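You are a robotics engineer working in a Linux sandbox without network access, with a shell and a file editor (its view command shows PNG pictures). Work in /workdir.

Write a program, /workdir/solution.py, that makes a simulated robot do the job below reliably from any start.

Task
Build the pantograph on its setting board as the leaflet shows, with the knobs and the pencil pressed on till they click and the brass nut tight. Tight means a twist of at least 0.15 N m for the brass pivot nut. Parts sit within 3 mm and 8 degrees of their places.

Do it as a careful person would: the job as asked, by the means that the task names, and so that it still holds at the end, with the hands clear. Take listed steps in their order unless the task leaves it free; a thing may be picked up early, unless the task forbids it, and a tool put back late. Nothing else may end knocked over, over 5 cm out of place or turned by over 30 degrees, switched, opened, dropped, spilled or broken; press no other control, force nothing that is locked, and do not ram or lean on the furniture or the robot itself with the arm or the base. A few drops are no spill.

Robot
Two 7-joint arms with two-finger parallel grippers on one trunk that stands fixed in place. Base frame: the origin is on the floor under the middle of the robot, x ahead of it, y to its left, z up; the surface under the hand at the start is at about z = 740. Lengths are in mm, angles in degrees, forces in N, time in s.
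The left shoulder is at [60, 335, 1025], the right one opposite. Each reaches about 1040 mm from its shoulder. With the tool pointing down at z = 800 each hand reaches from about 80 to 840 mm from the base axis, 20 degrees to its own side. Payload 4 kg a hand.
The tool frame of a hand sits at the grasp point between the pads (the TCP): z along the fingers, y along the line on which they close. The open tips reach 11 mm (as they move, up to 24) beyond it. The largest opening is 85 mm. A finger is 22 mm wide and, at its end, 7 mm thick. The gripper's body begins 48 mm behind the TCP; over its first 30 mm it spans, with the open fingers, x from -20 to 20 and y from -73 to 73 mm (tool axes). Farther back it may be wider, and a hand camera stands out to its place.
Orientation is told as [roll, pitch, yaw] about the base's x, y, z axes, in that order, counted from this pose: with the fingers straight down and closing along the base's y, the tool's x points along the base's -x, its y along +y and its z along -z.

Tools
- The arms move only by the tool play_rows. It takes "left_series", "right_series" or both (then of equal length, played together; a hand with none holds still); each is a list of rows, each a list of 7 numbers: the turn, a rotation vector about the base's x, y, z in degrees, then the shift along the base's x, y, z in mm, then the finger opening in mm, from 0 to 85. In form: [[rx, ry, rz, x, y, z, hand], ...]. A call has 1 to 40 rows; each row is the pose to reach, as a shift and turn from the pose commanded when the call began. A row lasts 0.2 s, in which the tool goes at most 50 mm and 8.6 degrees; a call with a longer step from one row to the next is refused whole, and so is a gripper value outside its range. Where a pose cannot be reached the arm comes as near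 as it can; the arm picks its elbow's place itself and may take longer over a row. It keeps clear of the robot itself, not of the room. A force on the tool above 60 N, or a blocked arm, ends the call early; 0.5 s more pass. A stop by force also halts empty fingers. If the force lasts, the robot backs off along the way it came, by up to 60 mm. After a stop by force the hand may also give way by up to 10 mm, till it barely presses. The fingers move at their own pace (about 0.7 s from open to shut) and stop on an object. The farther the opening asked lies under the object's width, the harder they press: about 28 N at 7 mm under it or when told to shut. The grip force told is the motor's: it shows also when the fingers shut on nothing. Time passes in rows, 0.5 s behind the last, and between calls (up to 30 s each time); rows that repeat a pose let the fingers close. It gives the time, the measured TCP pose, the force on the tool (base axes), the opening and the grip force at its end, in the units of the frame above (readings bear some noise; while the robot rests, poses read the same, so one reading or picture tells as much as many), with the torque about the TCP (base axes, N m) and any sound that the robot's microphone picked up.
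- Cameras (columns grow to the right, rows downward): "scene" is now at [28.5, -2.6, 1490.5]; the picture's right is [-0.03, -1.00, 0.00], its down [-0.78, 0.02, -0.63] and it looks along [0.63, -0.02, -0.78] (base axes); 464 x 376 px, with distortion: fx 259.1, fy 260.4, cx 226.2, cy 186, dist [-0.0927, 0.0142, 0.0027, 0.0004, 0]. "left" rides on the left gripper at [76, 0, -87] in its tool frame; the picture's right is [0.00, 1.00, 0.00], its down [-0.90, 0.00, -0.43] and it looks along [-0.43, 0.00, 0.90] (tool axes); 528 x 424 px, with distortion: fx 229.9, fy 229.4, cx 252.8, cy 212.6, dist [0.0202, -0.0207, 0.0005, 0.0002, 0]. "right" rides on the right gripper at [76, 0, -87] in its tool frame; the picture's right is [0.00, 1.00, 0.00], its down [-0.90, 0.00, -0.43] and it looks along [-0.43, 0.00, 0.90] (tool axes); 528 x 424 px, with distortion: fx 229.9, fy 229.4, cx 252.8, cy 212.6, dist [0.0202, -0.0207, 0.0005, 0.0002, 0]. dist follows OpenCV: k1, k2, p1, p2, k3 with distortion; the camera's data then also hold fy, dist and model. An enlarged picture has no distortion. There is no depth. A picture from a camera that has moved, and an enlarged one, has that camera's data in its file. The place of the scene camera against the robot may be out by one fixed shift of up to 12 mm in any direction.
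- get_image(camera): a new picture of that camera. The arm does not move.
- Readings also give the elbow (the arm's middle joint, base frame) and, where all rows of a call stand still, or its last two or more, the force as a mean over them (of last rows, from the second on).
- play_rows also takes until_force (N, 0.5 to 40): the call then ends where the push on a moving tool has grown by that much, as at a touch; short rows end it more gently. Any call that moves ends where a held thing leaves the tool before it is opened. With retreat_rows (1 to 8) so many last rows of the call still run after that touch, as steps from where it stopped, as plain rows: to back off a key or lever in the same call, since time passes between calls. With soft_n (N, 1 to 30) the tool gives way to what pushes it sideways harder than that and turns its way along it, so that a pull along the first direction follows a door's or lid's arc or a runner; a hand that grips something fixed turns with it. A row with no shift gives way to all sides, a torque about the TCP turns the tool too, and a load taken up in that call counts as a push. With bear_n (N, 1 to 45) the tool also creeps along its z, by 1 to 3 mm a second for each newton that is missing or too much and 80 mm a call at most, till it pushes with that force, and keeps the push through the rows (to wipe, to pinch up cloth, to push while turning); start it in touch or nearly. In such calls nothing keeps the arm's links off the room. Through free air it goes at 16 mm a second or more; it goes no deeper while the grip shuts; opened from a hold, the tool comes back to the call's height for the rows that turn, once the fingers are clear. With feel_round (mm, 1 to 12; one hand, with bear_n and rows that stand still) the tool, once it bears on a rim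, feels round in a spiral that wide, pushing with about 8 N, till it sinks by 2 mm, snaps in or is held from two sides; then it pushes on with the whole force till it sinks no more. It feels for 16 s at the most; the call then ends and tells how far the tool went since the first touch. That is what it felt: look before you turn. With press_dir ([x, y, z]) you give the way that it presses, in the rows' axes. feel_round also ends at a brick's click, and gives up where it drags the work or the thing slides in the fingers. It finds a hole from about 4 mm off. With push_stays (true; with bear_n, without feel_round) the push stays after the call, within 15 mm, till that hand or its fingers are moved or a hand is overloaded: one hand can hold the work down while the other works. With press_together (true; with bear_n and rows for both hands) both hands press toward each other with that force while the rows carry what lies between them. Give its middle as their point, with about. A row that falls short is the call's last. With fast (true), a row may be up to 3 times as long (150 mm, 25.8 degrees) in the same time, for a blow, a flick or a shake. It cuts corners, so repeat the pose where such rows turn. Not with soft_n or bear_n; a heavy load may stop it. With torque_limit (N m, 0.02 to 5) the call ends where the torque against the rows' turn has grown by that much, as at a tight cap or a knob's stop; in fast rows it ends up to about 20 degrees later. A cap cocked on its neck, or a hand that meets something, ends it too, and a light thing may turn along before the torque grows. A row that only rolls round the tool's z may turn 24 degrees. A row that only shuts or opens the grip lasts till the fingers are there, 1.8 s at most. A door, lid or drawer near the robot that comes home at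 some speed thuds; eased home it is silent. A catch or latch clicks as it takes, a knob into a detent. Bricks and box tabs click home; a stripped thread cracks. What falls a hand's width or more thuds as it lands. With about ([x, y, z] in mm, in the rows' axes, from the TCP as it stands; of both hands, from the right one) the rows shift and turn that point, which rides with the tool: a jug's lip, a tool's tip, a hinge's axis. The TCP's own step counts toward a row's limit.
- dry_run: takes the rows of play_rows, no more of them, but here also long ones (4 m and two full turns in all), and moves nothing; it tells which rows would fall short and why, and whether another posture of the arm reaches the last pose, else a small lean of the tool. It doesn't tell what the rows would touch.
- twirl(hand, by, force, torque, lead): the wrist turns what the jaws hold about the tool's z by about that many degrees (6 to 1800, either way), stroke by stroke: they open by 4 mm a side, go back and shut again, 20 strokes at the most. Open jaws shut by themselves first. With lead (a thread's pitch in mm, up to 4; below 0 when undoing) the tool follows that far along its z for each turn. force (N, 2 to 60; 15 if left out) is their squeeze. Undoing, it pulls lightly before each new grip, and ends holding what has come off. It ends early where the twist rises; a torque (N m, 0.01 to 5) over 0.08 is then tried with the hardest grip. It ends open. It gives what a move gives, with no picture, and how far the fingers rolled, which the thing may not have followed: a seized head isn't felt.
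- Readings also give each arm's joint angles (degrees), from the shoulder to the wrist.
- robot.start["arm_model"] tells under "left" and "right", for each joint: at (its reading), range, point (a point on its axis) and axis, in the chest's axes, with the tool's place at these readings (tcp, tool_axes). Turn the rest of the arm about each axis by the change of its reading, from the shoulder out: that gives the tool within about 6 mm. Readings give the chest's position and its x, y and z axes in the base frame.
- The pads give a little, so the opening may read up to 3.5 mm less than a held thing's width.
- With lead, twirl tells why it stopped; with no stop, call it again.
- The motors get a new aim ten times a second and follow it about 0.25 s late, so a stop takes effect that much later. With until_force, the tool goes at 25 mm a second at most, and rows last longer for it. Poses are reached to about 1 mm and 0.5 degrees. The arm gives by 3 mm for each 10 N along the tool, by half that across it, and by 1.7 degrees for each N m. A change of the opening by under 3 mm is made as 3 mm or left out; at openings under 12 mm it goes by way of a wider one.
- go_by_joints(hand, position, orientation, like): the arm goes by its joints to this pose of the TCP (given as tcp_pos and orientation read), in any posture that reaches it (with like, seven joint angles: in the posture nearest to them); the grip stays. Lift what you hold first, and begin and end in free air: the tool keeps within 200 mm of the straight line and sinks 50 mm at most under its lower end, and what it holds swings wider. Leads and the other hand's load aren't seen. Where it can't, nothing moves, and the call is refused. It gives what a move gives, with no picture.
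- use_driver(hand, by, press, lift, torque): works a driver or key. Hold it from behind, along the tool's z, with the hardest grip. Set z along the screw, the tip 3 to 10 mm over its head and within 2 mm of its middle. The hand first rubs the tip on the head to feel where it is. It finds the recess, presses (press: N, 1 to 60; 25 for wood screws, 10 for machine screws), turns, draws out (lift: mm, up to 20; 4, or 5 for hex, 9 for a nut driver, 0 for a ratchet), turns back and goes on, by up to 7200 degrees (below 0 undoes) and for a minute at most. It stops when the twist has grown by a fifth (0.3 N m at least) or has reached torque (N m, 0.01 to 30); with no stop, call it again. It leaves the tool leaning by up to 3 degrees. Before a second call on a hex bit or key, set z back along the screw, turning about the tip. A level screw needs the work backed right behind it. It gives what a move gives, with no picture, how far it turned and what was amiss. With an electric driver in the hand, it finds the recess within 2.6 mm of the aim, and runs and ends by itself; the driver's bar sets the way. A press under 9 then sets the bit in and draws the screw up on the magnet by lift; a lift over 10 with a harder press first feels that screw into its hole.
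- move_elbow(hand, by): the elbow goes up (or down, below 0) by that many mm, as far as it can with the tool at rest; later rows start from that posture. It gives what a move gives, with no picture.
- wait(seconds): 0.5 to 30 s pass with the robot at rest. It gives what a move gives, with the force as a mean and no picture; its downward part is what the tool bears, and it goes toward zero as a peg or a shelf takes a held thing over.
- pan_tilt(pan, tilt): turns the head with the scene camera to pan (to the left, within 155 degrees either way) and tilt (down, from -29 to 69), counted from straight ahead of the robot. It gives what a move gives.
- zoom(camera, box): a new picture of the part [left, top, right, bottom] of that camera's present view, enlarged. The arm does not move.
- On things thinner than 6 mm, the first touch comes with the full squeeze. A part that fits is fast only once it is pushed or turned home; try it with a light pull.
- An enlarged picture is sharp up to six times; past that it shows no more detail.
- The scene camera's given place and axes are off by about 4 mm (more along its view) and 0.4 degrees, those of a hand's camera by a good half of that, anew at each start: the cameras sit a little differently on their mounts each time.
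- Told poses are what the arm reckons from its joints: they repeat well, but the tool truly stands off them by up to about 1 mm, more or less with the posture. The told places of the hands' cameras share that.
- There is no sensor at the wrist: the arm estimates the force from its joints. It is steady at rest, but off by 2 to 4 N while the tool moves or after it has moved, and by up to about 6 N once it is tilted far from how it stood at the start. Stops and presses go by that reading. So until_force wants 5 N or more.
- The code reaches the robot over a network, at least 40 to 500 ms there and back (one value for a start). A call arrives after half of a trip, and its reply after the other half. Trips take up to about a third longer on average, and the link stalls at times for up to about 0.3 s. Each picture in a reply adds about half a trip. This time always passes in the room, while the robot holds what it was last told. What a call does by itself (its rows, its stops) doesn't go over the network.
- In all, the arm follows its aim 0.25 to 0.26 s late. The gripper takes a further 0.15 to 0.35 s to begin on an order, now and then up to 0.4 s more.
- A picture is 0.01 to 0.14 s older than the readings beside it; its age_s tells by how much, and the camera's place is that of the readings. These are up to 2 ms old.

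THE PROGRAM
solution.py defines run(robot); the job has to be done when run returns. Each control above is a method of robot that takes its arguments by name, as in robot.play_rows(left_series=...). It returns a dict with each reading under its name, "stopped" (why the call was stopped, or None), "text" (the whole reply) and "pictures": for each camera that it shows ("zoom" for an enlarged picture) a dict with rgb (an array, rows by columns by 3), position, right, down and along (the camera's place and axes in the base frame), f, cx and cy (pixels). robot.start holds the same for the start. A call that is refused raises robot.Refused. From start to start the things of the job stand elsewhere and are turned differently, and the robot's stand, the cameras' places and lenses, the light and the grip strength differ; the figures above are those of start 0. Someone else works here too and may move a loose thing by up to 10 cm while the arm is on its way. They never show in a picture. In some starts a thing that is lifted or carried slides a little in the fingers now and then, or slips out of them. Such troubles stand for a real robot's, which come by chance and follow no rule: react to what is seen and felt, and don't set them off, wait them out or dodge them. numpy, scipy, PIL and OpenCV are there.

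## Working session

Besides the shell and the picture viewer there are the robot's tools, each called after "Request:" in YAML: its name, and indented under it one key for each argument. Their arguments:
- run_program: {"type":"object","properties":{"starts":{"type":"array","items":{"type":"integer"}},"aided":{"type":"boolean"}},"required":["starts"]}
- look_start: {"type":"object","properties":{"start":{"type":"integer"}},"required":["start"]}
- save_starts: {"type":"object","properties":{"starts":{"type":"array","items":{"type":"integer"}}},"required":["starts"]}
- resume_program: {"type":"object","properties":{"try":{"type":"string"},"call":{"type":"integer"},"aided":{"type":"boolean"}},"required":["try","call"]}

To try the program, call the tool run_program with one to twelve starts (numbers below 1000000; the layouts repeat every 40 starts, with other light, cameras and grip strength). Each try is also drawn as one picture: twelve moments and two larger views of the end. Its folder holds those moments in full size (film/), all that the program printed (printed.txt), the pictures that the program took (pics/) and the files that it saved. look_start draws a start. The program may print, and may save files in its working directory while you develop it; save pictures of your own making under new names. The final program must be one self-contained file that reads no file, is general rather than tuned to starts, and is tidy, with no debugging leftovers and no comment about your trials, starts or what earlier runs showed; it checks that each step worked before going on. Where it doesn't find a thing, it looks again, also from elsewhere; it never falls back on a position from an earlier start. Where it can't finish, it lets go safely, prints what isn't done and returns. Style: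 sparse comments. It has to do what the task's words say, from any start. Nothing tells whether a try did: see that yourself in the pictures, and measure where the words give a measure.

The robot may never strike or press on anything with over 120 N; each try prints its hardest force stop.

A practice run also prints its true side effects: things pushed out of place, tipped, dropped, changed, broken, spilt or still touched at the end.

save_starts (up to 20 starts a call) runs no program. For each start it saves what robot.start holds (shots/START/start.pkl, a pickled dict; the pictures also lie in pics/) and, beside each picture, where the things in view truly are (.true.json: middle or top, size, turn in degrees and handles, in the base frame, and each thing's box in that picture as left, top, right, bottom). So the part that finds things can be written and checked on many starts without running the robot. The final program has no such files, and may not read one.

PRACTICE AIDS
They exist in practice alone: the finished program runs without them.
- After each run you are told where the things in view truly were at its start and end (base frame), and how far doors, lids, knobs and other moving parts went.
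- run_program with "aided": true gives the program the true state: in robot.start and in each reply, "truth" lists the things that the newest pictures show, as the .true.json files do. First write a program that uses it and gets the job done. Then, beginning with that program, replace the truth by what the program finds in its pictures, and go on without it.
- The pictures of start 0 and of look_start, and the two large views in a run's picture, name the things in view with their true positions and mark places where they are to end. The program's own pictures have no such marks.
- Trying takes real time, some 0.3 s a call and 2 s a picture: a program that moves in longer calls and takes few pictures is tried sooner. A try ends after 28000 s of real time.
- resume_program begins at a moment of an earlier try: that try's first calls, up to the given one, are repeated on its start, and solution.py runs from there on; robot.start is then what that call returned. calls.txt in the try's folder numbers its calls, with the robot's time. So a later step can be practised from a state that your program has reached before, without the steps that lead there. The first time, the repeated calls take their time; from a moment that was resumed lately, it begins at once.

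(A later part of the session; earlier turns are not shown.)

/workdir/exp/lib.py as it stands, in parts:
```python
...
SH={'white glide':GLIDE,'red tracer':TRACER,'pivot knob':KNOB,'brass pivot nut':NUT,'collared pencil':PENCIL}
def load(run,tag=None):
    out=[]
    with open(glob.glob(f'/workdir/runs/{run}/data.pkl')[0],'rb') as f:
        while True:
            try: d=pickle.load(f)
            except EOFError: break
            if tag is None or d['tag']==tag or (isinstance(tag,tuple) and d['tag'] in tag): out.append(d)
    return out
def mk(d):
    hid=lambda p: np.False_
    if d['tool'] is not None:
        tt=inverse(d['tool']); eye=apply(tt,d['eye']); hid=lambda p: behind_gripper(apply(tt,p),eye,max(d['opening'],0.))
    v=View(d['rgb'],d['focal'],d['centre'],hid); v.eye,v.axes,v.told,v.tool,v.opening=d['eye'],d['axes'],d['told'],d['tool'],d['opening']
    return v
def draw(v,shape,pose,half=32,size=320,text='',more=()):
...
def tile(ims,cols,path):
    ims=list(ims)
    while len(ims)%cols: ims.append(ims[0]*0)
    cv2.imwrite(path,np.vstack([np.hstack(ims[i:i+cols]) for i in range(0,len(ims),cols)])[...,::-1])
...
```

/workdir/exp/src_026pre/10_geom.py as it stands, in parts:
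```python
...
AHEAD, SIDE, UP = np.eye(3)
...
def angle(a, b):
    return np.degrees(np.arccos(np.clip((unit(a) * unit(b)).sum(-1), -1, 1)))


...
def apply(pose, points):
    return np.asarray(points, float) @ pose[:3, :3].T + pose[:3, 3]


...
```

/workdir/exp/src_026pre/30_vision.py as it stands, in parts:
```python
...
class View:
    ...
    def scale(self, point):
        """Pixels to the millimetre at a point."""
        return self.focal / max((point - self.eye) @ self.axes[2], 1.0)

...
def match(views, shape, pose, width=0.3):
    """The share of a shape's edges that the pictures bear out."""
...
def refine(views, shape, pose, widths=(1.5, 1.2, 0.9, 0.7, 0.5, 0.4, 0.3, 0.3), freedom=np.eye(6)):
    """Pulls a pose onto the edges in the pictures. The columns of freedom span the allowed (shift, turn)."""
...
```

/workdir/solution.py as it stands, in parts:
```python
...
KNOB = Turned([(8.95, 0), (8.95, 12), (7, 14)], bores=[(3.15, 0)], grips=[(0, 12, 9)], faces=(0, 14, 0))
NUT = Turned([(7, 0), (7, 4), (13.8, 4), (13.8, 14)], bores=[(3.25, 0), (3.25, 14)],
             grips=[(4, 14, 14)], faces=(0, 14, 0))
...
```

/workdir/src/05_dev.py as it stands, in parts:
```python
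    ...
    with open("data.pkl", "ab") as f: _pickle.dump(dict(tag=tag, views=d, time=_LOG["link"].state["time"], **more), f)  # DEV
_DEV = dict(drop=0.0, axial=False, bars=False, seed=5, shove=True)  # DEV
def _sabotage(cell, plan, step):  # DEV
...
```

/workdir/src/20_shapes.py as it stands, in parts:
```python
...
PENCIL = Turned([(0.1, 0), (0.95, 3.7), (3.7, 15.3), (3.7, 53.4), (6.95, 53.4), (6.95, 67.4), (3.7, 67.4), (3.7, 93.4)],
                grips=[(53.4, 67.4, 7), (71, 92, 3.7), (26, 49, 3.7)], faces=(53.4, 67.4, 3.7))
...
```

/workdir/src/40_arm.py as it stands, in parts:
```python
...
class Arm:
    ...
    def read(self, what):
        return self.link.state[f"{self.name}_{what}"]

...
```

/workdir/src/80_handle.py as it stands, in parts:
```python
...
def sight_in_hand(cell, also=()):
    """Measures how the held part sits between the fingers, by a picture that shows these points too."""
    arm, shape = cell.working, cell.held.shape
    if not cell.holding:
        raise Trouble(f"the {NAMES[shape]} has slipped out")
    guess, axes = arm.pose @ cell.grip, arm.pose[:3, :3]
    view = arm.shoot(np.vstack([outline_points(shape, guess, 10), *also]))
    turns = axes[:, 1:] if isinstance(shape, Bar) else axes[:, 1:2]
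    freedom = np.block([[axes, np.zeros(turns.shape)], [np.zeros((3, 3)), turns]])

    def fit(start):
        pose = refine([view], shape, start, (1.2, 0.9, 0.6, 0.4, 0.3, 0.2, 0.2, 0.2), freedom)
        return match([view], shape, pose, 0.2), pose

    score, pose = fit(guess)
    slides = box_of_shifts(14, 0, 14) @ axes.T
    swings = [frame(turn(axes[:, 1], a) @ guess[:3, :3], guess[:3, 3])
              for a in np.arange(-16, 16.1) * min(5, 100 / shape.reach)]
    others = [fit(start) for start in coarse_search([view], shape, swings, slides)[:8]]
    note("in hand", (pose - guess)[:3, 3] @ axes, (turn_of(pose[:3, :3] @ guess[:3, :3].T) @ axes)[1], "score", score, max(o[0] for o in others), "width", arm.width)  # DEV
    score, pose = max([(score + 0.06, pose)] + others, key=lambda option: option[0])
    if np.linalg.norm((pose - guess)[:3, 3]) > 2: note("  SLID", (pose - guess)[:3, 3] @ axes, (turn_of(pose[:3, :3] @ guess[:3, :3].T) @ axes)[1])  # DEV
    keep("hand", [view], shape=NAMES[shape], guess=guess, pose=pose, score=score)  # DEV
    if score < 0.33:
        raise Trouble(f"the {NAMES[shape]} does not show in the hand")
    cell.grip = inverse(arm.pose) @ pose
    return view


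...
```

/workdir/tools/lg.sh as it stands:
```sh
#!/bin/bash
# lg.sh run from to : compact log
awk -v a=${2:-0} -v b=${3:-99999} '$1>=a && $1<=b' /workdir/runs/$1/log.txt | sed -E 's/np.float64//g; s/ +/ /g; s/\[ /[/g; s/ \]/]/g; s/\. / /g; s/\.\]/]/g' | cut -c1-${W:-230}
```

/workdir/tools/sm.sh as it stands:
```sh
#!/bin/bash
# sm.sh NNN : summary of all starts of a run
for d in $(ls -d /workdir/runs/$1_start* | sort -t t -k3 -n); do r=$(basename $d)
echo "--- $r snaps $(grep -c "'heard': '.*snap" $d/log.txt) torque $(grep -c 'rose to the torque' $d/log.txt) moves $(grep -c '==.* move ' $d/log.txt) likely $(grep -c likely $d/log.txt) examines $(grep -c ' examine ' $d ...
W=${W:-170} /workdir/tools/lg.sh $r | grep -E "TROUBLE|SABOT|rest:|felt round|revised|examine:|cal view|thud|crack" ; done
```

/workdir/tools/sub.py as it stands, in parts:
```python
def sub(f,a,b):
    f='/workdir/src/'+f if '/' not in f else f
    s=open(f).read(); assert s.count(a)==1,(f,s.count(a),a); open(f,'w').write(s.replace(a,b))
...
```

Request:
run_program:
  starts: [101,6,14,3,47,52,59,62]
  aided: true

```text
start 101: the program ran to its end; ended at 958 s after 400 calls; force stops 0; side effects: none; picture: runs/028_start101/film.png
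truly, at the start (base frame, mm): white glide middle [606.0, 505.0, 776.0], turned 49.0 degrees; white glide middle [477.0, 353.0, 776.0], turned -69.0 degrees; red tracer middle [484.0, 556.0, 751.0], turned 171.0 degrees; white glide middle [766.0, 568.0, 751.0], turned -180.0 degrees; plain long bar middle [620.0, 315.0, 764.0], turned -180.0 degrees; short bar middle [620.0, 380.0, 764.0], turned -180.0 degrees; pencil bar middle [620.0, -135.0, 770.0], turned -180.0 degrees; short bar middle [620.0, -200.0, 764.0], turned -180.0 degrees; pivot knob middle [723.0, -275.0, 759.0], turned -16.0 degrees; pivot knob middle [469.0, -92.0, 759.0], turned 132.0 degrees; pivot knob middle [606.0, -286.0, 759.0], turned 71.0 degrees; pivot knob middle [762.0, -328.0, 759.0], turned 96.0 degrees; brass pivot nut middle [493.0, -252.0, 759.0], turned -147.0 degrees; collared pencil middle [745.0, -210.0, 801.0], turned -90.0 degrees; pantograph parts board middle [620.0, 90.0, 774.0], turned -90.0 degrees; setting board middle [645.0, 90.0, 776.0], turned -90.0 degrees
truly, at the end (base frame, mm): white glide middle [745.0, 91.0, 783.0], turned 35.0 degrees; white glide middle [660.0, 160.0, 783.0], turned -100.0 degrees; red tracer middle [575.0, 90.0, 783.0], turned -121.0 degrees; white glide middle [660.0, 21.0, 783.0], turned 147.0 degrees; plain long bar middle [660.0, 160.0, 788.0], turned 141.0 degrees; short bar middle [618.0, 55.0, 788.0], turned 140.0 degrees; pencil bar middle [660.0, 21.0, 802.0], turned -141.0 degrees; short bar middle [618.0, 126.0, 796.0], turned -141.0 degrees; pivot knob middle [575.0, 90.0, 807.0], turned 89.0 degrees; pivot knob middle [745.0, 91.0, 807.0], turned -167.0 degrees; pivot knob middle [660.0, 21.0, 807.0], turned 132.0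 degrees; pivot knob middle [660.0, 160.0, 807.0], turned 110.0 degrees; brass pivot nut middle [575.0, 230.0, 799.0], turned -153.0 degrees; collared pencil middle [574.0, -48.0, 806.0], turned -73.0 degrees

start 6: the program ran to its end; ended at 986 s after 482 calls; force stops 0; side effects: none; picture: runs/028_start6/film.png
truly, at the start (base frame, mm): white glide middle [575.0, 372.0, 764.0], turned -16.0 degrees; white glide middle [493.0, 248.0, 776.0], turned -30.0 degrees; red tracer middle [473.0, 331.0, 776.0], turned 9.0 degrees; white glide middle [728.0, 416.0, 751.0], turned 180.0 degrees; plain long bar middle [620.0, 165.0, 764.0], turned -180.0 degrees; short bar middle [620.0, 230.0, 764.0], turned -180.0 degrees; pencil bar middle [620.0, -285.0, 770.0], turned -180.0 degrees; short bar middle [620.0, -350.0, 764.0], turned -180.0 degrees; pivot knob middle [490.0, -344.0, 759.0], turned 179.0 degrees; pivot knob middle [468.0, -294.0, 759.0], turned 107.0 degrees; pivot knob middle [659.0, -518.0, 747.0], turned 166.0 degrees; pivot knob middle [616.0, -435.0, 759.0], turned -110.0 degrees; brass pivot nut middle [557.0, -393.0, 759.0], turned -37.0 degrees; collared pencil middle [745.0, -360.0, 801.0], turned -90.0 degrees; pantograph parts board middle [620.0, -60.0, 774.0], turned -90.0 degrees; setting board middle [645.0, -60.0, 776.0], turned -90.0 degrees
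truly, at the end (base frame, mm): white glide middle [661.0, 16.0, 783.0], turned -46.0 degrees; white glide middle [745.0, -54.0, 783.0], turned -58.0 degrees; red tracer middle [576.0, -54.0, 783.0], turned -21.0 degrees; white glide middle [661.0, -124.0, 783.0], turned 161.0 degrees; plain long bar middle [661.0, 16.0, 788.0], turned 141.0 degrees; short bar middle [618.0, -19.0, 796.0], turned -141.0 degrees; pencil bar middle [661.0, -124.0, 802.0], turned -141.0 degrees; short bar middle [618.0, -89.0, 788.0], turned 140.0 degrees; pivot knob middle [661.0, 16.0, 807.0], turned -135.0 degrees; pivot knob middle [661.0, -124.0, 807.0], turned 122.0 degrees; pivot knob middle [576.0, -54.0, 807.0], turned 49.0 degrees; pivot knob middle [746.0, -54.0, 807.0], turned -35.0 degrees; brass pivot nut middle [575.0, 86.0, 799.0], turned -16.0 degrees; collared pencil middle [576.0, -194.0, 806.0], turned -59.0 degrees

start 14: the program ran to its end; ended at 812 s after 391 calls; force stops 0; side effects: none; picture: runs/028_start14/film.png
truly, at the start (base frame, mm): white glide middle [733.0, 358.0, 764.0], turned 69.0 degrees; white glide middle [692.0, 311.0, 776.0], turned 127.0 degrees; red tracer middle [432.0, 80.0, 776.0], turned -56.0 degrees; white glide middle [447.0, 240.0, 776.0], turned 122.0 degrees; plain long bar middle [570.0, 165.0, 764.0], turned -180.0 degrees; short bar middle [570.0, 230.0, 764.0], turned -180.0 degrees; pencil bar middle [570.0, -285.0, 770.0], turned -180.0 degrees; short bar middle [570.0, -350.0, 764.0], turned -180.0 degrees; pivot knob middle [558.0, -441.0, 759.0], turned -113.0 degrees; pivot knob middle [692.0, -473.0, 759.0], turned 78.0 degrees; pivot knob middle [518.0, -431.0, 759.0], turned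 130.0 degrees; pivot knob middle [435.0, -406.0, 759.0], turned -69.0 degrees; brass pivot nut middle [450.0, -329.0, 759.0], turned 120.0 degrees; collared pencil middle [695.0, -360.0, 801.0], turned -90.0 degrees; setting board middle [595.0, -60.0, 776.0], turned -90.0 degrees; pantograph parts board middle [570.0, -60.0, 774.0], turned -90.0 degrees
truly, at the end (base frame, mm): white glide middle [611.0, -129.0, 783.0], turned 30.0 degrees; red tracer middle [526.0, -59.0, 783.0], turned -54.0 degrees; white glide middle [611.0, 11.0, 783.0], turned 99.0 degrees; plain long bar middle [611.0, 11.0, 788.0], turned 141.0 degrees; short bar middle [569.0, -94.0, 788.0], turned 140.0 degrees; pencil bar middle [612.0, -129.0, 802.0], turned -140.0 degrees; short bar middle [569.0, -23.0, 796.0], turned -141.0 degrees; pivot knob middle [696.0, -59.0, 807.0], turned -63.0 degrees; pivot knob middle [611.0, -129.0, 807.0], turned 137.0 degrees; pivot knob middle [526.0, -59.0, 807.0], turned -96.0 degrees; pivot knob middle [611.0, 11.0, 807.0], turned -16.0 degrees; brass pivot nut middle [526.0, 81.0, 799.0], turned 128.0 degrees; collared pencil middle [527.0, -199.0, 806.0], turned -84.0 degrees

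start 3: the program ran to its end; ended at 894 s after 424 calls; force stops 0; side effects: none; picture: runs/028_start3/film.png
truly, at the start (base frame, mm): white glide middle [457.0, 498.0, 776.0], turned -72.0 degrees; white glide middle [460.0, 396.0, 776.0], turned -32.0 degrees; red tracer middle [421.0, 230.0, 776.0], turned -128.0 degrees; white glide middle [581.0, 547.0, 751.0], turned 1.0 degrees; plain long bar middle [570.0, 315.0, 764.0], turned -180.0 degrees; short bar middle [570.0, 380.0, 764.0], turned -180.0 degrees; pencil bar middle [570.0, -135.0, 770.0], turned -180.0 degrees; short bar middle [570.0, -200.0, 764.0], turned -180.0 degrees; pivot knob middle [403.0, -241.0, 747.0], turned -73.0 degrees; pivot knob middle [697.0, -296.0, 759.0], turned -23.0 degrees; pivot knob middle [587.0, -315.0, 759.0], turned -43.0 degrees; pivot knob middle [653.0, -369.0, 747.0], turned -30.0 degrees; brass pivot nut middle [419.0, 4.0, 759.0], turned 96.0 degrees; collared pencil middle [695.0, -210.0, 801.0], turned -90.0 degrees; setting board middle [595.0, 90.0, 776.0], turned -90.0 degrees; pantograph parts board middle [570.0, 90.0, 774.0], turned -90.0 degrees
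truly, at the end (base frame, mm): white glide middle [610.0, 159.0, 783.0], turned -123.0 degrees; white glide middle [695.0, 89.0, 783.0], turned -59.0 degrees; red tracer middle [525.0, 90.0, 783.0], turned -123.0 degrees; white glide middle [610.0, 19.0, 783.0], turned -98.0 degrees; plain long bar middle [611.0, 159.0, 788.0], turned 141.0 degrees; short bar middle [568.0, 55.0, 788.0], turned 141.0 degrees; pencil bar middle [610.0, 19.0, 802.0], turned -141.0 degrees; short bar middle [568.0, 125.0, 796.0], turned -140.0 degrees; pivot knob middle [610.0, 159.0, 807.0], turned -100.0 degrees; pivot knob middle [610.0, 19.0, 807.0], turned 55.0 degrees; pivot knob middle [695.0, 89.0, 807.0], turned 66.0 degrees; pivot knob middle [525.0, 90.0, 807.0], turned 15.0 degrees; brass pivot nut middle [525.0, 229.0, 799.0], turned 104.0 degrees; collared pencil middle [525.0, -50.0, 806.0], turned -53.0 degrees

start 47: the program ran to its end; ended at 1107 s after 441 calls; force stops 0; side effects: none; picture: runs/028_start47/film.png
truly, at the start (base frame, mm): white glide middle [861.0, 353.0, 751.0], turned 88.0 degrees; white glide middle [468.0, 231.0, 776.0], turned 121.0 degrees; red tracer middle [542.0, 353.0, 776.0], turned -86.0 degrees; white glide middle [533.0, 274.0, 776.0], turned 145.0 degrees; plain long bar middle [620.0, 165.0, 764.0], turned -180.0 degrees; short bar middle [620.0, 230.0, 764.0], turned -180.0 degrees; pencil bar middle [620.0, -285.0, 770.0], turned -180.0 degrees; short bar middle [620.0, -350.0, 764.0], turned -180.0 degrees; pivot knob middle [640.0, -498.0, 749.0], turned -166.0 degrees; pivot knob middle [514.0, -405.0, 759.0], turned 2.0 degrees; pivot knob middle [484.0, -461.0, 759.0], turned -57.0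 degrees; pivot knob middle [787.0, -491.0, 747.0], turned -22.0 degrees; brass pivot nut middle [452.0, -340.0, 753.0], turned -88.0 degrees; collared pencil middle [745.0, -360.0, 801.0], turned -90.0 degrees; pantograph parts board middle [620.0, -60.0, 774.0], turned -90.0 degrees; setting board middle [645.0, -60.0, 776.0], turned -90.0 degrees
truly, at the end (base frame, mm): white glide middle [660.0, -129.0, 783.0], turned -50.0 degrees; white glide middle [746.0, -59.0, 783.0], turned 101.0 degrees; red tracer middle [576.0, -59.0, 783.0], turned -56.0 degrees; white glide middle [661.0, 11.0, 783.0], turned 10.0 degrees; plain long bar middle [661.0, 11.0, 788.0], turned 140.0 degrees; short bar middle [619.0, -24.0, 796.0], turned -141.0 degrees; pencil bar middle [661.0, -128.0, 802.0], turned -141.0 degrees; short bar middle [618.0, -94.0, 788.0], turned 140.0 degrees; pivot knob middle [576.0, -59.0, 807.0], turned -139.0 degrees; pivot knob middle [746.0, -59.0, 807.0], turned -20.0 degrees; pivot knob middle [661.0, 11.0, 807.0], turned 6.0 degrees; pivot knob middle [660.0, -129.0, 807.0], turned 23.0 degrees; brass pivot nut middle [576.0, 81.0, 799.0], turned -166.0 degrees; collared pencil middle [575.0, -197.0, 806.0], turned -45.0 degrees

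start 52: the program ran to its end; ended at 910 s after 369 calls; force stops 0; side effects: none; picture: runs/028_start52/film.png
truly, at the start (base frame, mm): white glide middle [418.0, 94.0, 776.0], turned -123.0 degrees; white glide middle [431.0, 200.0, 776.0], turned -109.0 degrees; red tracer middle [699.0, 360.0, 751.0], turned 0.0 degrees; white glide middle [605.0, 321.0, 764.0], turned -118.0 degrees; plain long bar middle [570.0, 115.0, 764.0], turned -180.0 degrees; short bar middle [570.0, 180.0, 764.0], turned -180.0 degrees; pencil bar middle [570.0, -335.0, 770.0], turned -180.0 degrees; short bar middle [570.0, -400.0, 764.0], turned -180.0 degrees; pivot knob middle [438.0, -271.0, 759.0], turned 83.0 degrees; pivot knob middle [404.0, -307.0, 747.0], turned 47.0 degrees; pivot knob middle [404.0, -438.0, 747.0], turned 142.0 degrees; brass pivot nut middle [418.0, -207.0, 759.0], turned -105.0 degrees; collared pencil middle [695.0, -410.0, 801.0], turned -90.0 degrees; pantograph parts board middle [570.0, -110.0, 774.0], turned -90.0 degrees; setting board middle [595.0, -110.0, 776.0], turned -90.0 degrees; pantograph leaflet middle [858.0, -64.0, 873.0], turned -84.0 degrees
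truly, at the end (base frame, mm): white glide middle [696.0, -109.0, 783.0], turned -146.0 degrees; white glide middle [611.0, -39.0, 783.0], turned -124.0 degrees; red tracer middle [526.0, -109.0, 783.0], turned -10.0 degrees; white glide middle [611.0, -179.0, 783.0], turned -124.0 degrees; plain long bar middle [611.0, -39.0, 788.0], turned 141.0 degrees; short bar middle [569.0, -74.0, 796.0], turned -141.0 degrees; pencil bar middle [611.0, -179.0, 802.0], turned -140.0 degrees; short bar middle [568.0, -144.0, 788.0], turned 140.0 degrees; pivot knob middle [526.0, -109.0, 807.0], turned -79.0 degrees; pivot knob middle [696.0, -109.0, 807.0], turned 99.0 degrees; pivot knob middle [611.0, -179.0, 807.0], turned 76.0 degrees; pivot knob middle [611.0, -39.0, 807.0], turned -112.0 degrees; brass pivot nut middle [526.0, 31.0, 799.0], turned -124.0 degrees; collared pencil middle [526.0, -249.0, 806.0], turned -75.0 degrees

start 59: the program ran to its end; ended at 1227 s after 563 calls; force stops 0; side effects: none; picture: runs/028_start59/film.png
truly, at the start (base frame, mm): white glide middle [697.0, 369.0, 764.0], turned 90.0 degrees; white glide middle [784.0, 314.0, 751.0], turned -90.0 degrees; red tracer middle [517.0, 382.0, 751.0], turned -1.0 degrees; white glide middle [458.0, 255.0, 776.0], turned 77.0 degrees; plain long bar middle [570.0, 165.0, 764.0], turned -180.0 degrees; short bar middle [570.0, 230.0, 764.0], turned -180.0 degrees; pencil bar middle [570.0, -285.0, 770.0], turned -180.0 degrees; short bar middle [570.0, -350.0, 764.0], turned -180.0 degrees; pivot knob middle [405.0, -440.0, 749.0], turned 75.0 degrees; pivot knob middle [478.0, -327.0, 759.0], turned 170.0 degrees; pivot knob middle [468.0, -537.0, 749.0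], turned -9.0 degrees; pivot knob middle [423.0, -246.0, 759.0], turned -143.0 degrees; brass pivot nut middle [404.0, -401.0, 749.0], turned 10.0 degrees; collared pencil middle [695.0, -360.0, 801.0], turned -90.0 degrees; setting board middle [595.0, -60.0, 776.0], turned -90.0 degrees; pantograph parts board middle [570.0, -60.0, 774.0], turned -90.0 degrees
truly, at the end (base frame, mm): white glide middle [611.0, -139.0, 783.0], turned 65.0 degrees; red tracer middle [527.0, -69.0, 783.0], turned -51.0 degrees; white glide middle [612.0, 0.0, 783.0], turned 47.0 degrees; plain long bar middle [612.0, 1.0, 788.0], turned 140.0 degrees; short bar middle [569.0, -104.0, 788.0], turned 140.0 degrees; pencil bar middle [612.0, -139.0, 802.0], turned -140.0 degrees; short bar middle [570.0, -34.0, 796.0], turned -141.0 degrees; pivot knob middle [527.0, -69.0, 807.0], turned 107.0 degrees; pivot knob middle [696.0, -69.0, 807.0], turned 155.0 degrees; pivot knob middle [612.0, 0.0, 807.0], turned -112.0 degrees; brass pivot nut middle [527.0, 71.0, 799.0], turned 19.0 degrees; collared pencil middle [528.0, -210.0, 806.0], turned -61.0 degrees

start 62: the program ran to its end; ended at 1615 s after 637 calls; force stops 0; side effects: pg glide2 on the floor; picture: runs/028_start62/film.png
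truly, at the start (base frame, mm): white glide middle [696.0, 467.0, 751.0], turned 178.0 degrees; white glide middle [670.0, 404.0, 776.0], turned 94.0 degrees; red tracer middle [481.0, 303.0, 763.0], turned -174.0 degrees; white glide middle [406.0, 379.0, 764.0], turned -164.0 degrees; plain long bar middle [570.0, 215.0, 764.0], turned -180.0 degrees; short bar middle [570.0, 280.0, 764.0], turned -180.0 degrees; pencil bar middle [570.0, -235.0, 770.0], turned -180.0 degrees; short bar middle [570.0, -300.0, 764.0], turned -180.0 degrees; pivot knob middle [663.0, -419.0, 759.0], turned -156.0 degrees; pivot knob middle [480.0, -444.0, 749.0], turned 6.0 degrees; pivot knob middle [433.0, -335.0, 759.0], turned -138.0 degrees; pivot knob middle [738.0, -419.0, 747.0], turned -95.0 degrees; brass pivot nut middle [401.0, -237.0, 753.0], turned -86.0 degrees; collared pencil middle [695.0, -310.0, 801.0], turned -90.0 degrees; pantograph parts board middle [570.0, -10.0, 774.0], turned -90.0 degrees; setting board middle [595.0, -10.0, 776.0], turned -90.0 degrees
truly, at the end (base frame, mm): white glide middle [610.0, 60.0, 783.0], turned 115.0 degrees; white glide middle [695.0, -10.0, 783.0], turned 65.0 degrees; red tracer middle [481.0, 303.0, 763.0], turned -174.0 degrees; white glide middle [331.0, 674.0, 11.0], turned 105.0 degrees; plain long bar middle [570.0, 215.0, 764.0], turned -180.0 degrees; short bar middle [570.0, 280.0, 764.0], turned -180.0 degrees; pencil bar middle [570.0, -235.0, 770.0], turned -180.0 degrees; short bar middle [570.0, -300.0, 764.0], turned -180.0 degrees; pivot knob middle [663.0, -419.0, 759.0], turned -156.0 degrees; pivot knob middle [480.0, -444.0, 749.0], turned 6.0 degrees; pivot knob middle [433.0, -335.0, 759.0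], turned -138.0 degrees; pivot knob middle [738.0, -419.0, 747.0], turned -95.0 degrees; brass pivot nut middle [401.0, -237.0, 753.0], turned -86.0 degrees; collared pencil middle [695.0, -310.0, 801.0], turned -90.0 degrees
Stopped: no white glide was found.
Not done: the white glide in the right hole; the red tracer in the tracer hole; the plain long bar; the lower short bar; the upper short bar; the pencil bar; the knob on the apex pin; the knob on the left pin; the knob on the right pin; the knob on the tracer pin; the brass nut; the pencil.
```

```bash
cd /workdir && tools/sm.sh 028 | cut -c1-170; grep -H "BOARD MOVED\|shove:" runs/028_*/log.txt | cut -c1-170
```

```text
--- 028_start3 snaps 5 torque 2 moves 2 likely 13 examines 17 
 283.6 #158 SABOTAGE shove [-27.86 190 -15] 3 [-1.09 10.3 0.7]
 574.4 #345 SABOTAGE shove [-64.19 190 -15] 8 [-2.28 15.6 1.2]
 830.0 #387 TROUBLE the pencil does not show in the hand
--- 028_start6 snaps 5 torque 2 moves 4 likely 14 examines 29 
 380.7 #217 SABOTAGE shove [2.94 -190 -15] 15 [-1.59 -17.9 2.6]
 388.0 #222 TROUBLE the pencil bar has moved
 500.4 #294 SABOTAGE shove [-76.68 -190 -15] 3 [0.89 -7.6 -0.4]
 566.6 #343 TROUBLE the fingers did not get the knob
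--- 028_start14 snaps 5 torque 2 moves 0 likely 13 examines 16 
 336.5 #196 SABOTAGE shove [-79.96 -190 -15] 3 [-1.5 -12.3 1.2]
 367.6 #220 TROUBLE the right arm was stopped: stopped in row 5 (right hand): the held thing left the tool; the commanded pose is now the measured one
 468.0 #290 SABOTAGE shove [-41.94 -190 -15] 3 [-0.3 -9.5 1.8]
--- 028_start47 snaps 5 torque 2 moves 4 likely 13 examines 19 
 456.6 #206 SABOTAGE shove [-55.6 -190 -15] 8 [-3.82 -14.19 5]
 710.3 #343 SABOTAGE shove [9.47 -190 -15] 5 [-3.81 -8.69 1.1]
 767.1 #371 TROUBLE the left arm was stopped: stopped in row 5 (left hand): the held thing left the tool; the commanded pose is now the measured one
--- 028_start52 snaps 5 torque 2 moves 0 likely 14 examines 15 
 348.7 #163 SABOTAGE shove [-40.72 190 -15] 3 [-2.39 10.9 4.6]
 468.9 #228 SABOTAGE shove [19.72 -190 -15] 5 [-1.51 -10 3.6]
--- 028_start59 snaps 5 torque 2 moves 6 likely 15 examines 31 
 253.2 #129 TROUBLE the white glide has moved
 347.7 #173 SABOTAGE shove [-29.41 -190 -15] 3 [-0.42 -11.4 1.4]
 421.7 #214 TROUBLE the left arm was stopped: stopped in row 7 (left hand): the held thing left the tool; the commanded pose is now the measured one
 767.4 #409 SABOTAGE shove [28.98 190 -15] 15 [-0.9 14.2 0.6]
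 861.4 #457 felt round [7.25 1.15 -0.44] [-2.6 1.41 8.4] [1.14 -0.26 2.39]
 869.6 #465 TROUBLE the knob does not stay in its place
--- 028_start62 snaps 0 torque 0 moves 1 likely 80 examines 94 Stopped: no white glide was found. Not done: the white glide in the right hole; the red tracer in the trace
 263.4 #120 > play_rows {'heard': 'thud'}
 266.1 #122 TROUBLE the left arm was stopped: stopped in row 5 (left hand): the held thing left the tool; the commanded pose is now the measured one
 559.4 #238 TROUBLE the left arm was stopped: stopped in row 20 (left hand): the held thing left the tool; the commanded pose is now the measured one
1356.2 #555 TROUBLE no white glide was found
1438.8 #585 TROUBLE no white glide was found
1459.0 #591 TROUBLE no white glide was found
1479.6 #597 TROUBLE no white glide was found
1502.4 #604 TROUBLE no white glide was found
1520.8 #610 TROUBLE no white glide was found
1540.8 #616 TROUBLE no white glide was found
1561.0 #623 TROUBLE no white glide was found
1581.5 #629 TROUBLE no white glide was found
1601.2 #635 TROUBLE no white glide was found
--- 028_start101 snaps 5 torque 2 moves 2 likely 13 examines 17 
 373.9 #180 felt round [-1.35 -0.56 -0.62] [-0.6 -2.4 2.7] [-0.07 -0.54 0.12]
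 410.2 #202 SABOTAGE shove [-48.55 190 -15] 3 [-2.82 9.7 2.7]
 468.9 #236 SABOTAGE shove [15.11 -190 -15] 5 [-4.42 -11.59 4.1]
runs/028_start101/log.txt: 410.2 #202 shove: the left arm fell short
runs/028_start101/log.txt: 468.9 #236 shove: the right arm fell short
runs/028_start14/log.txt: 336.5 #196 shove: the right arm fell short
runs/028_start14/log.txt: 468.0 #290 shove: the right arm fell short
runs/028_start3/log.txt: 283.6 #158 shove: the left arm fell short
runs/028_start3/log.txt: 574.4 #345 shove: the left arm fell short
runs/028_start47/log.txt: 456.6 #206 shove: the right arm fell short
runs/028_start47/log.txt: 710.3 #343 shove: the right arm fell short
runs/028_start52/log.txt: 348.7 #163 shove: the left arm fell short
runs/028_start52/log.txt: 468.9 #228 shove: the right arm fell short
runs/028_start59/log.txt: 347.7 #173 shove: the right arm fell short
runs/028_start59/log.txt: 767.4 #409 shove: the left arm fell short
runs/028_start59/log.txt: 874.4 #467 BOARD MOVED [  1.66 -10.03] -0.15
runs/028_start6/log.txt: 380.7 #217 shove: the right arm fell short
runs/028_start6/log.txt: 390.9 #224 BOARD MOVED [0.26 4.5 ] 0.07
runs/028_start6/log.txt: 500.4 #294 shove: the right arm fell short
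runs/028_start6/log.txt: 570.6 #345 BOARD MOVED [0.37 1.38] -0.14
```

```bash
cd /workdir && W=220 tools/lg.sh 028_start62 160 400 | head -70
```

```text
 161.0 #71 sockets [0.76 0.1 0.09 0.11] [True True False False]
 161.0 #71 examine pencil bar [-24.19 -225.47 -10.5] -> [-25.18 -224.67 -8.01] tilt 0.0 score 0.68
 161.0 #71 likely plain long bar 0.99 [-32 222] 0
 178.3 #76 examine plain long bar [-24.19 225.01 -10.5] -> [-25.25 224.97 -8.11] tilt 0.0 score 0.67
 178.3 #76 likely knob 0.93 [-130 -416] 0
 189.5 #81 examine knob [-115.12 -430.71 -24.5] -> [-114.43 -433.86 -22.57] tilt 90.78 score 0.69
 189.5 #81 likely knob 0.93 [54 -398] 0
 196.7 #85 examine knob [64.79 -405.19 -12.5] -> [68.43 -408.35 -12.46] tilt 0.0 score 0.85
 196.7 #85 likely knob 0.89 [-172 -316] 0
 203.1 #89 examine knob [-165.14 -321.77 -12.5] -> [-161.54 -324.78 -12.06] tilt 0.0 score 0.83
 203.1 #89 likely knob 0.74 [120 -394] 0
 210.2 #93 examine knob [143.4 -407.96 -24.5] -> [143.27 -408.51 -24.63] tilt 0.0 score 0.85
 210.2 #93 likely brass nut 1.12 [-204 -222] 0
 216.8 #97 examine brass nut [-191.65 -230.1 -24.5] -> [-193.57 -227.63 -18.08] tilt 90.04 score 0.62
 216.8 #97 == the white glide in the apex hole mount left price 5.93 part [74.43 413.82 4.69] 0.0 pick [0 15 180] place [0 15 150] to [99.7 0 11.25] 0.0 w 6.0 [19 19] [-9.82 0 34.2]
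 228.7 #100 glance [-0.28 -0.1 0] [0 0 0] score 0.79
 234.5 #103 closed 6.1 26.2 [-0.35 0.05 -0.02] [0.9 -1.1 1]
 238.7 #105 in hand [-0.38 -0.95 0.53] 0.19 score 0.62 0.61 width 6.1
 238.7 #105 mark [-0.17 0.08 0] 0.77
 244.0 #108 > play_rows stopped in row 6 (left hand): touch 
 244.0 #108 felt [1.46 0.04 10.2] [0.6 -0.1 0.1] [-0.28 -0.29 0.25]
 246.4 #109 bore [1.06 0.24 -0.5] [-2.4 1.5 7.7]
 250.6 #113 glance [-0.79 -0.91 0.65] [0.11 -0.05 -0] score 0.68
 250.6 #113 == the white glide in the left hole mount left price 4.64 part [-189.54 388.41 -7.52] 0.0 pick [0 -15 180] place [0 -15 75] to [14.85 70 11.25] 0.0 w 6.0 [19 19] [5.18 0 32.34]
 254.6 #115 glance [-0.42 -0.06 0] [0 0 0] score 0.79
 260.4 #118 closed 6.1 26.7 [0.49 -0.4 0.26] [0.8 -1 0.9]
 262.0 #119 > play_rows stopped in row 5 (left hand): the held thing left the tool 
 262.0 #119 FAILED the left arm was stopped: stopped in row 5 (left hand): the held thing left the tool; the commanded pose is now the measured one
 263.4 #120 > play_rows {'heard': 'thud'}
 263.4 #120 recover [-182.09 384.95 104.97] 0.0
 266.1 #122 TROUBLE the left arm was stopped: stopped in row 5 (left hand): the held thing left the tool; the commanded pose is now the measured one
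 269.3 #124 board [-119.62 0.31] -0.02 0.97
 275.7 #128 examine white glide [-187.64 385.01 -22] -> [-174.84 402.33 -11.19] tilt 120.83 score 0.17
 275.7 #128 wider white glide [-187.64 385.01 -22] -> [-181.89 415.11 -19.33] tilt 98.8 score 0.19
 286.7 #132 examine white glide [14.85 70 11.25] -> [16.3 61.57 22.43] tilt 27.98 score 0.24
 286.7 #132 wider white glide [14.85 70 11.25] -> [16.51 61.32 22.54] tilt 29.39 score 0.21
 298.6 #136 likely white glide 0.7 [250 -236] 0
 307.0 #140 examine white glide [254.54 -237.4 -1] -> [234.45 -246.84 3.97] tilt 49.44 score 0.22
 307.0 #140 wider white glide [254.54 -237.4 -1] -> [271.88 -253.19 2.97] tilt 24.72 score 0.29
 307.0 #140 likely white glide 0.47 [220 -234] 0
 318.1 #144 examine white glide [224.38 -235.39 -1] -> [187.78 -228.71 15.63] tilt 73.63 score 0.25
 318.1 #144 wider white glide [224.38 -235.39 -1] -> [190.38 -201.27 27.28] tilt 16.59 score 0.27
 328.4 #148 likely white glide 0.7 [250 -236] 0
 336.3 #152 examine white glide [254.54 -237.4 -1] -> [250.31 -249.8 -3.88] tilt 21.87 score 0.23
 336.3 #152 wider white glide [254.54 -237.4 -1] -> [271.9 -253.32 2.35] tilt 28.45 score 0.25
 336.3 #152 likely white glide 0.47 [220 -234] 0
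 347.1 #156 examine white glide [224.38 -235.39 -1] -> [190.95 -212.82 18.46] tilt 18.67 score 0.25
 347.1 #156 wider white glide [224.38 -235.39 -1] -> [189.9 -201.59 25.94] tilt 17.02 score 0.28
 359.3 #160 likely white glide 0.4 [-46 124] 0
 373.9 #166 examine white glide [-45.57 125.15 16.5] -> [-54.58 149.92 42.13] tilt 7.54 score 0.21
 373.9 #166 wider white glide [-45.57 125.15 16.5] -> [-50.43 131.51 23.7] tilt 79.98 score 0.13
 373.9 #166 likely white glide 0.38 [-14 116] 0
 384.6 #170 examine white glide [-15.07 117.52 16.5] -> [6.84 115.29 18.58] tilt 60.61 score 0.15
 384.6 #170 wider white glide [-15.07 117.52 16.5] -> [-52.44 142.38 30.72] tilt 124.08 score 0.24
```

```bash
cd /workdir && W=200 tools/lg.sh 028_start3 780 900; echo; W=200 tools/lg.sh 028_start59 835 900 | head -24
```

```text
 784.8 #368 > twirl the twist at the wrist rose to the torque asked for {'fingers rolled': 2.0, 'strokes': 2}
 784.8 #368 twirled [-69.62 139.04 50.29] 40.9
 797.1 #369 > twirl the twist at the wrist rose to the torque asked for {'fingers rolled': 2.0, 'strokes': 2}
 797.1 #369 twirled [-69.72 138.94 50.39] 40.9
 799.1 #372 glance [0.03 -1.09 0] [0 0 0] score 0.75
 799.1 #372 == the pencil mount right price 2.92 part [99.65 -300.7 29.46] 0.0 pick [0 0 -165] place [0 0 -135] to [-70 -140 33.3] 0.0 w 14.0 [27 27] [0 0 35.46]
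 809.8 #376 glance [-0.41 -1.24 0] [0 0 0] score 0.79
 814.8 #379 closed 14.0 42.1 [0.11 -0.57 -0.06] [-0.6 1.4 0.9]
 818.0 #381 in hand [0.2 0 -0.31] 0.14 score 0.24 0.28 width 14.0
 818.0 #381 FAILED the pencil does not show in the hand
 819.5 #382 recover [-81.73 -151.23 139.96] 14.0
 820.2 #383 recover: there is no room for the hand
 826.9 #385 > play_rows stopped in row 13 (right hand): touch 
 830.0 #387 TROUBLE the pencil does not show in the hand
 833.4 #389 board [-119.81 -0.57] 0.04 0.95
 839.3 #393 examine pencil [100.42 -300.71 40.96] -> [100.29 -302.04 30.04] tilt 0.0 score 0.64
 848.6 #397 inspect the knob on the apex pin [1.12 -1.27 0] 0.59
 848.6 #397 inspect the knob on the right pin [0.74 -1.18 0] 0.62
 848.6 #397 inspect the knob on the left pin [0.67 -0.99 0] 0.54
 848.6 #397 inspect the brass nut [0.41 -1.05 0] 0.67
 848.6 #397 inspect the knob on the tracer pin [0.43 -0.77 0] 0.53
 848.6 #397 == the pencil mount right price 3.42 part [100.29 -302.04 30.04] 0.0 pick [0 0 -165] place [0 0 -135] to [-70 -140 33.3] 0.0 w 14.0 [27 27] [0 0 33.96]
 851.9 #399 glance [-0.15 0.18 0] [0 0 0] score 0.79
 856.4 #402 closed 14.0 41.9 [-0.4 0.15 -0.24] [0.8 -0.7 -0.6]
 859.6 #404 in hand [-0.37 0.63 0.34] 0.33 score 0.62 0.61 width 14.0
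 859.6 #404 mark [0.41 -1.8 0] 0.56
 866.5 #407 felt [0.27 0.32 1.51] [-2.5 -1.7 7] [0.09 0.19 -0.09]
 870.0 #411 glance [0 0.6 0.81] [-0.05 -0.03 -0] score 0.81
 875.1 #415 > play_rows stopped in row 5 (right hand): touch 
 877.3 #416 > play_rows {'heard': 'snap'}
 877.3 #416 pressed 15 [0 0 -135] [0.99 0.55 -0.28] [-2.9 -0.5 14.9]
 882.9 #419 board [-119.7 -0.53] 0.04 0.95
 889.1 #423 inspect the knob on the apex pin [0.88 -1.09 0] 0.62
 889.1 #423 inspect the knob on the right pin [0.37 -1.04 0] 0.58
 889.1 #423 inspect the knob on the left pin [0.62 -0.79 0] 0.62
 889.1 #423 inspect the brass nut [0.19 -0.47 0] 0.63
 889.1 #423 inspect the knob on the tracer pin [0.17 -0.44 0] 0.59
 889.1 #423 inspect the pencil [0.12 -0.79 0] 0.43

 837.5 #452 in hand [-0.25 0.26 0.37] 0.3 score 0.68 0.68 width 18.0
 837.5 #452 mark [-0.47 0.16 0] 0.09
 842.2 #455 > play_rows stopped in row 5 (right hand): touch 
 842.2 #455 felt [0.24 0.17 3.76] [-1.1 -0.1 0.9] [-0.07 0.07 0.28]
 844.5 #456 bore [0.35 0.97 3.36] [-2.5 -0.29 7.9]
 861.4 #457 > play_rows {'the right tool went since the first touch': [6.8, 0.1, -4.1]}
 861.4 #457 felt round [7.25 1.15 -0.44] [-2.6 1.41 8.4] [1.14 -0.26 2.39]
 865.1 #461 glance [0.18 -0.43 0.57] [0.38 -0 0] score 0.73
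 869.6 #465 examine knob [-62.65 1.57 34.56] -> [-62.31 1.88 35.27] tilt 0.0 score 0.77
 869.6 #465 TROUBLE the knob does not stay in its place
 874.4 #467 board [-118.34 -9.72] -0.15 0.94
 874.4 #467 BOARD MOVED [1.66 -10.03] -0.15
 881.6 #471 examine knob [-62.31 1.88 35.27] -> [-64.06 11.01 35.71] tilt 0.0 score 0.71
 893.4 #477 examine brass nut [-126.95 -329.25 -12.83] -> [-127.71 -319.47 -12.32] tilt 0.0 score 0.78
 899.2 #481 examine pencil [99.64 -300.22 30.08] -> [98.36 -299.23 29.35] tilt 0.0 score 0.64
```

```bash
cd /workdir && cat > exp/c3.py <<'EOF'
exec(open('/workdir/exp/lib.py').read())
ims=[]
for d in load(sys.argv[1],'hand'):
    if d['shape']=='pencil':
        v=mk(d['views'][0]); print(d['time'],d['score'],v.noise,v.scale(d['pose'][:3,3]),[round(match([v],PENCIL,d['pose'],w),2) for w in (0.2,0.3,0.5)])
        ims+=[draw(v,None,d['pose'],60,420,str(d['time'])),draw(v,PENCIL,d['pose'],60,420)]
tile(ims,4,'/workdir/view/a.png')
EOF
python3 exp/c3.py 028_start3; grep -h -A3 "== the pencil mount" runs/02[678]*/log.txt | grep "in hand" | sed -E 's/.*score ([0-9.]+) ([0-9.]+).*/\1/' | sort -n | tr '\n' ' '; echo; grep -h "in hand" runs/02[678]*/log.txt | sed -E 's/.*score ([0-9.]+) ([0-9.]+) width (.*)/\1:\3/' | sort -n | head -20 | tr '\n' ' '
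```

```text
818.0 0.301104149825989 0.06034321025758982 4.463128248849731 [np.float64(0.24), np.float64(0.35), np.float64(0.49)]
859.6 0.675959777561707 0.06180126559734345 4.433239143975677 [np.float64(0.62), np.float64(0.68), np.float64(0.73)]
0.24 0.3 0.32 0.34 0.48 0.48 0.48 0.49 0.52 0.53 0.54 0.57 0.59 0.6 0.61 0.61 0.62 0.63 0.64 0.64 0.65 0.67 0.67 0.67 0.67 0.68 0.68 0.68 0.69 0.69 0.77 
0.24:14.0 0.24:26.5 0.3:14.1 0.32:14.1 0.34:14.0 0.38:17.7 0.38:6.1 0.44:17.7 0.44:6.0 0.44:6.1 0.47:17.5 0.47:6.0 0.48:13.9 0.48:14.0 0.48:14.0 0.48:6.1 0.49:14.0 0.5:6.0 0.52:14.0 0.52:5.9 
```

View /workdir/view/a.png

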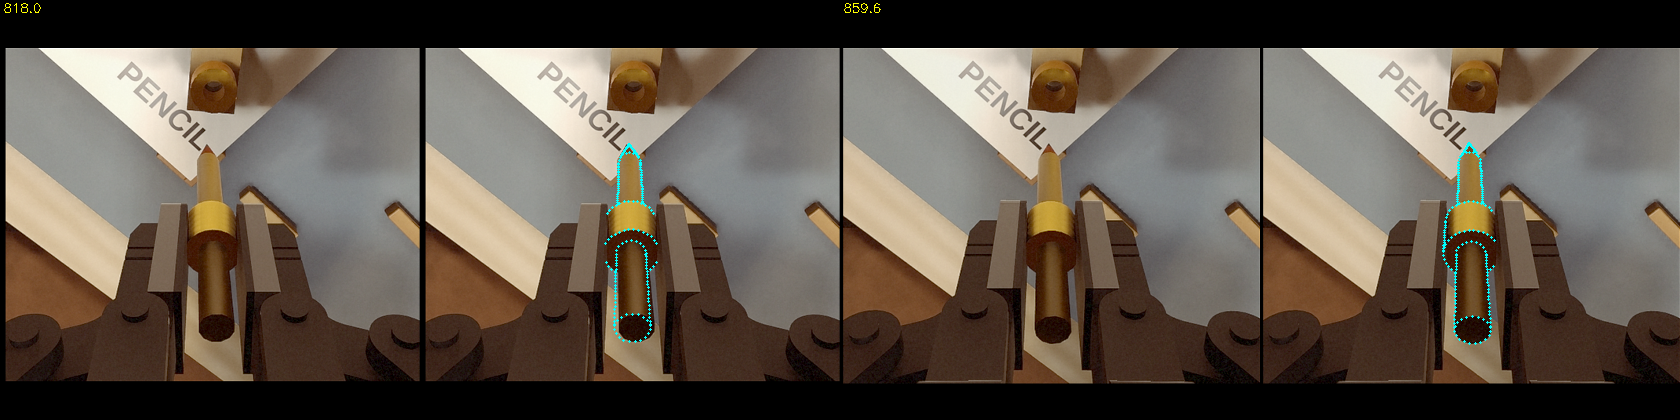

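```bash
cd /workdir && cat > exp/c4.py <<'EOF'
exec(open('/workdir/exp/lib.py').read())
import os
np.set_printoptions(precision=2,suppress=True,linewidth=200)
from multiprocessing import Pool
def one(run):
    out=[]
    for d in load(run,'hand'):
        sh=SH[d['shape']]
        if isinstance(sh,Bar): continue
        v=mk(d['views'][0]); axes=v.tool[:3,:3]; r=[]
        for turns in (axes[:,1:2],axes):
            freedom=np.block([[axes,np.zeros(turns.shape)],[np.zeros((3,3)),turns]])
            p=refine([v],sh,d['pose'],(1.2,0.9,0.6,0.4,0.3,0.2,0.2,0.2),freedom); r.append((match([v],sh,p,0.2),p))
        tip=-sh.half*UP
        out.append((d['shape'],run,d['time'],r[0][0],r[1][0],angle(r[0][1][:3,2],r[1][1][:3,2]),(apply(r[1][1],tip)-apply(r[0][1],tip))@axes))
    return out
runs=[os.path.basename(r) for r in sorted(glob.glob('/workdir/runs/02[678]_*')) if '027_start101' not in r]
with Pool(6) as P: res=sum(P.map(one,runs),[])
for n in ('pencil','white glide','red tracer','knob','brass nut'):
    a=np.array([r[3:6] for r in res if r[0]==n]); t=np.array([r[6] for r in res if r[0]==n])
    print(n,len(a),'score',np.percentile(a[:,0],[0,10,50]),'->',np.percentile(a[:,1],[0,10,50]),'tilt',np.percentile(a[:,2],[50,90,100]),'tip',np.abs(t).max(0))
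for r in sorted(res,key=lambda r:r[3])[:9]: print(r[0],r[1],r[2],np.array(r[3:6]),r[6])
EOF
python3 exp/c4.py
```

```text
pencil 32 score [0.24 0.36 0.61] -> [0.59 0.61 0.67] tilt [0.16 1.05 2.37] tip [1.35 1.46 1.75]
white glide 110 score [0.39 0.55 0.67] -> [0.53 0.61 0.68] tilt [0.38 1.4  2.2 ] tip [0.89 0.72 2.54]
red tracer 35 score [0.51 0.57 0.66] -> [0.55 0.6  0.71] tilt [0.52 0.98 1.19] tip [0.17 0.59 0.3 ]
knob 165 score [0.57 0.65 0.73] -> [0.57 0.65 0.73] tilt [0.26 0.75 2.04] tip [0.1  0.3  0.13]
brass nut 42 score [0.62 0.64 0.69] -> [0.63 0.66 0.69] tilt [0.55 1.14 1.69] tip [0.14 0.3  0.23]
pencil 028_start3 818.0 [0.24 0.7  1.06] [ 0.02 -0.83  0.13]
pencil 026_start84 831.9 [0.3  0.65 1.53] [-0.39  0.7  -1.49]
pencil 027_start100 776.2 [0.32 0.7  2.37] [-1.35 -1.46 -1.75]
pencil 026_start85 711.6 [0.35 0.66 1.49] [-0.85  0.82 -1.04]
white glide 026_start86 259.6 [0.39 0.67 2.2 ] [-0.03 -0.61 -0.18]
white glide 026_start83 237.0 [0.44 0.63 1.55] [-0.09 -0.5   0.06]
white glide 028_start101 313.1 [0.46 0.53 1.76] [-0.22 -0.42  0.53]
white glide 027_start102 291.1 [0.47 0.61 1.28] [-0.09 -0.39  0.1 ]
pencil 026_start87 855.8 [0.48 0.59 0.38] [-0.05  0.53  0.04]
```

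```bash
cd /workdir && cat >> exp/c4.py <<'EOF'
print()
for r in sorted(res,key=lambda r:-np.linalg.norm(r[6]))[:7]: print(r[0],r[1],r[2],np.array(r[3:6]),r[6])
EOF
python3 exp/c4.py | tail -7; W=200 tools/lg.sh 027_start100 770 790 | head -8;  W=200 tools/lg.sh 026_start84 828 845 | head -6
```

```text
white glide 027_start102 217.4 [0.51 0.61 1.92] [ 0.89 -0.72 -2.54]
pencil 027_start100 776.2 [0.32 0.7  2.37] [-1.35 -1.46 -1.75]
pencil 026_start84 831.9 [0.3  0.65 1.53] [-0.39  0.7  -1.49]
pencil 026_start85 711.6 [0.35 0.66 1.49] [-0.85  0.82 -1.04]
white glide 028_start101 237.8 [0.54 0.61 1.91] [ 0.25 -0.65 -0.98]
pencil 026_start83 773.8 [0.48 0.7  0.96] [-0.48 -0.67 -0.8 ]
pencil 027_start102 899.0 [0.53 0.64 0.84] [-0.28 -0.58 -0.87]
 773.0 #373 closed 14.1 32.6 [-0.21 -0.15 0.27] [-0.6 -1 0.6]
 776.2 #375 in hand [-0.86 0.14 1.91] 0.63 score 0.32 0.33 width 14.1
 776.2 #375 SLID [-0.86 0.14 1.91] 0.63
 776.2 #375 mark [0.56 0.42 0] 0.51
 783.0 #378 felt [-0.01 -0.35 0.58] [-3.6 -0.39 4.8] [0.25 -0.23 -0.08]
 786.2 #382 glance [0.73 0.35 1.27] [0.02 -0.02 0] score 0.83
 828.6 #373 closed 14.1 32.5 [0.3 0.25 -0.22] [1.2 -0.9 1.2]
 831.9 #375 in hand [-0.64 -0.08 1.27] 0.41 score 0.3 0.34 width 14.1
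 831.9 #375 mark [0.61 1.68 0] 0.53
 838.9 #378 felt [-0.04 -0.11 0.16] [-0.3 0.3 3.5] [-0.08 -0.06 -0.1]
 842.4 #382 glance [0.74 0.48 1.27] [0.06 -0.06 0] score 0.86
```

```bash
cd /workdir && python3 - <<'EOF'
exec(open('tools/sub.py').read())
sub('80_handle.py','turns = axes[:, 1:] if isinstance(shape, Bar) else axes[:, 1:2]','turns = axes[:, 1:] if isinstance(shape, Bar) else axes[:, 1:2] if shape in (KNOB, NUT) else axes')
sub('05_dev.py','shove=True','shove=False')
EOF
tools/build.sh dev; grep -n "^_DEV =" solution.py; python3 tools/names.py | grep -v "unused local"; rm -rf runs/027_start101/pics; cp -r src exp/src_029
```

```text
2154 solution.py
18:_DEV = dict(drop=0.0, axial=False, bars=False, seed=5, shove=False)  # DEV
undefined []
unused ['_']
unused methods []
long []
```

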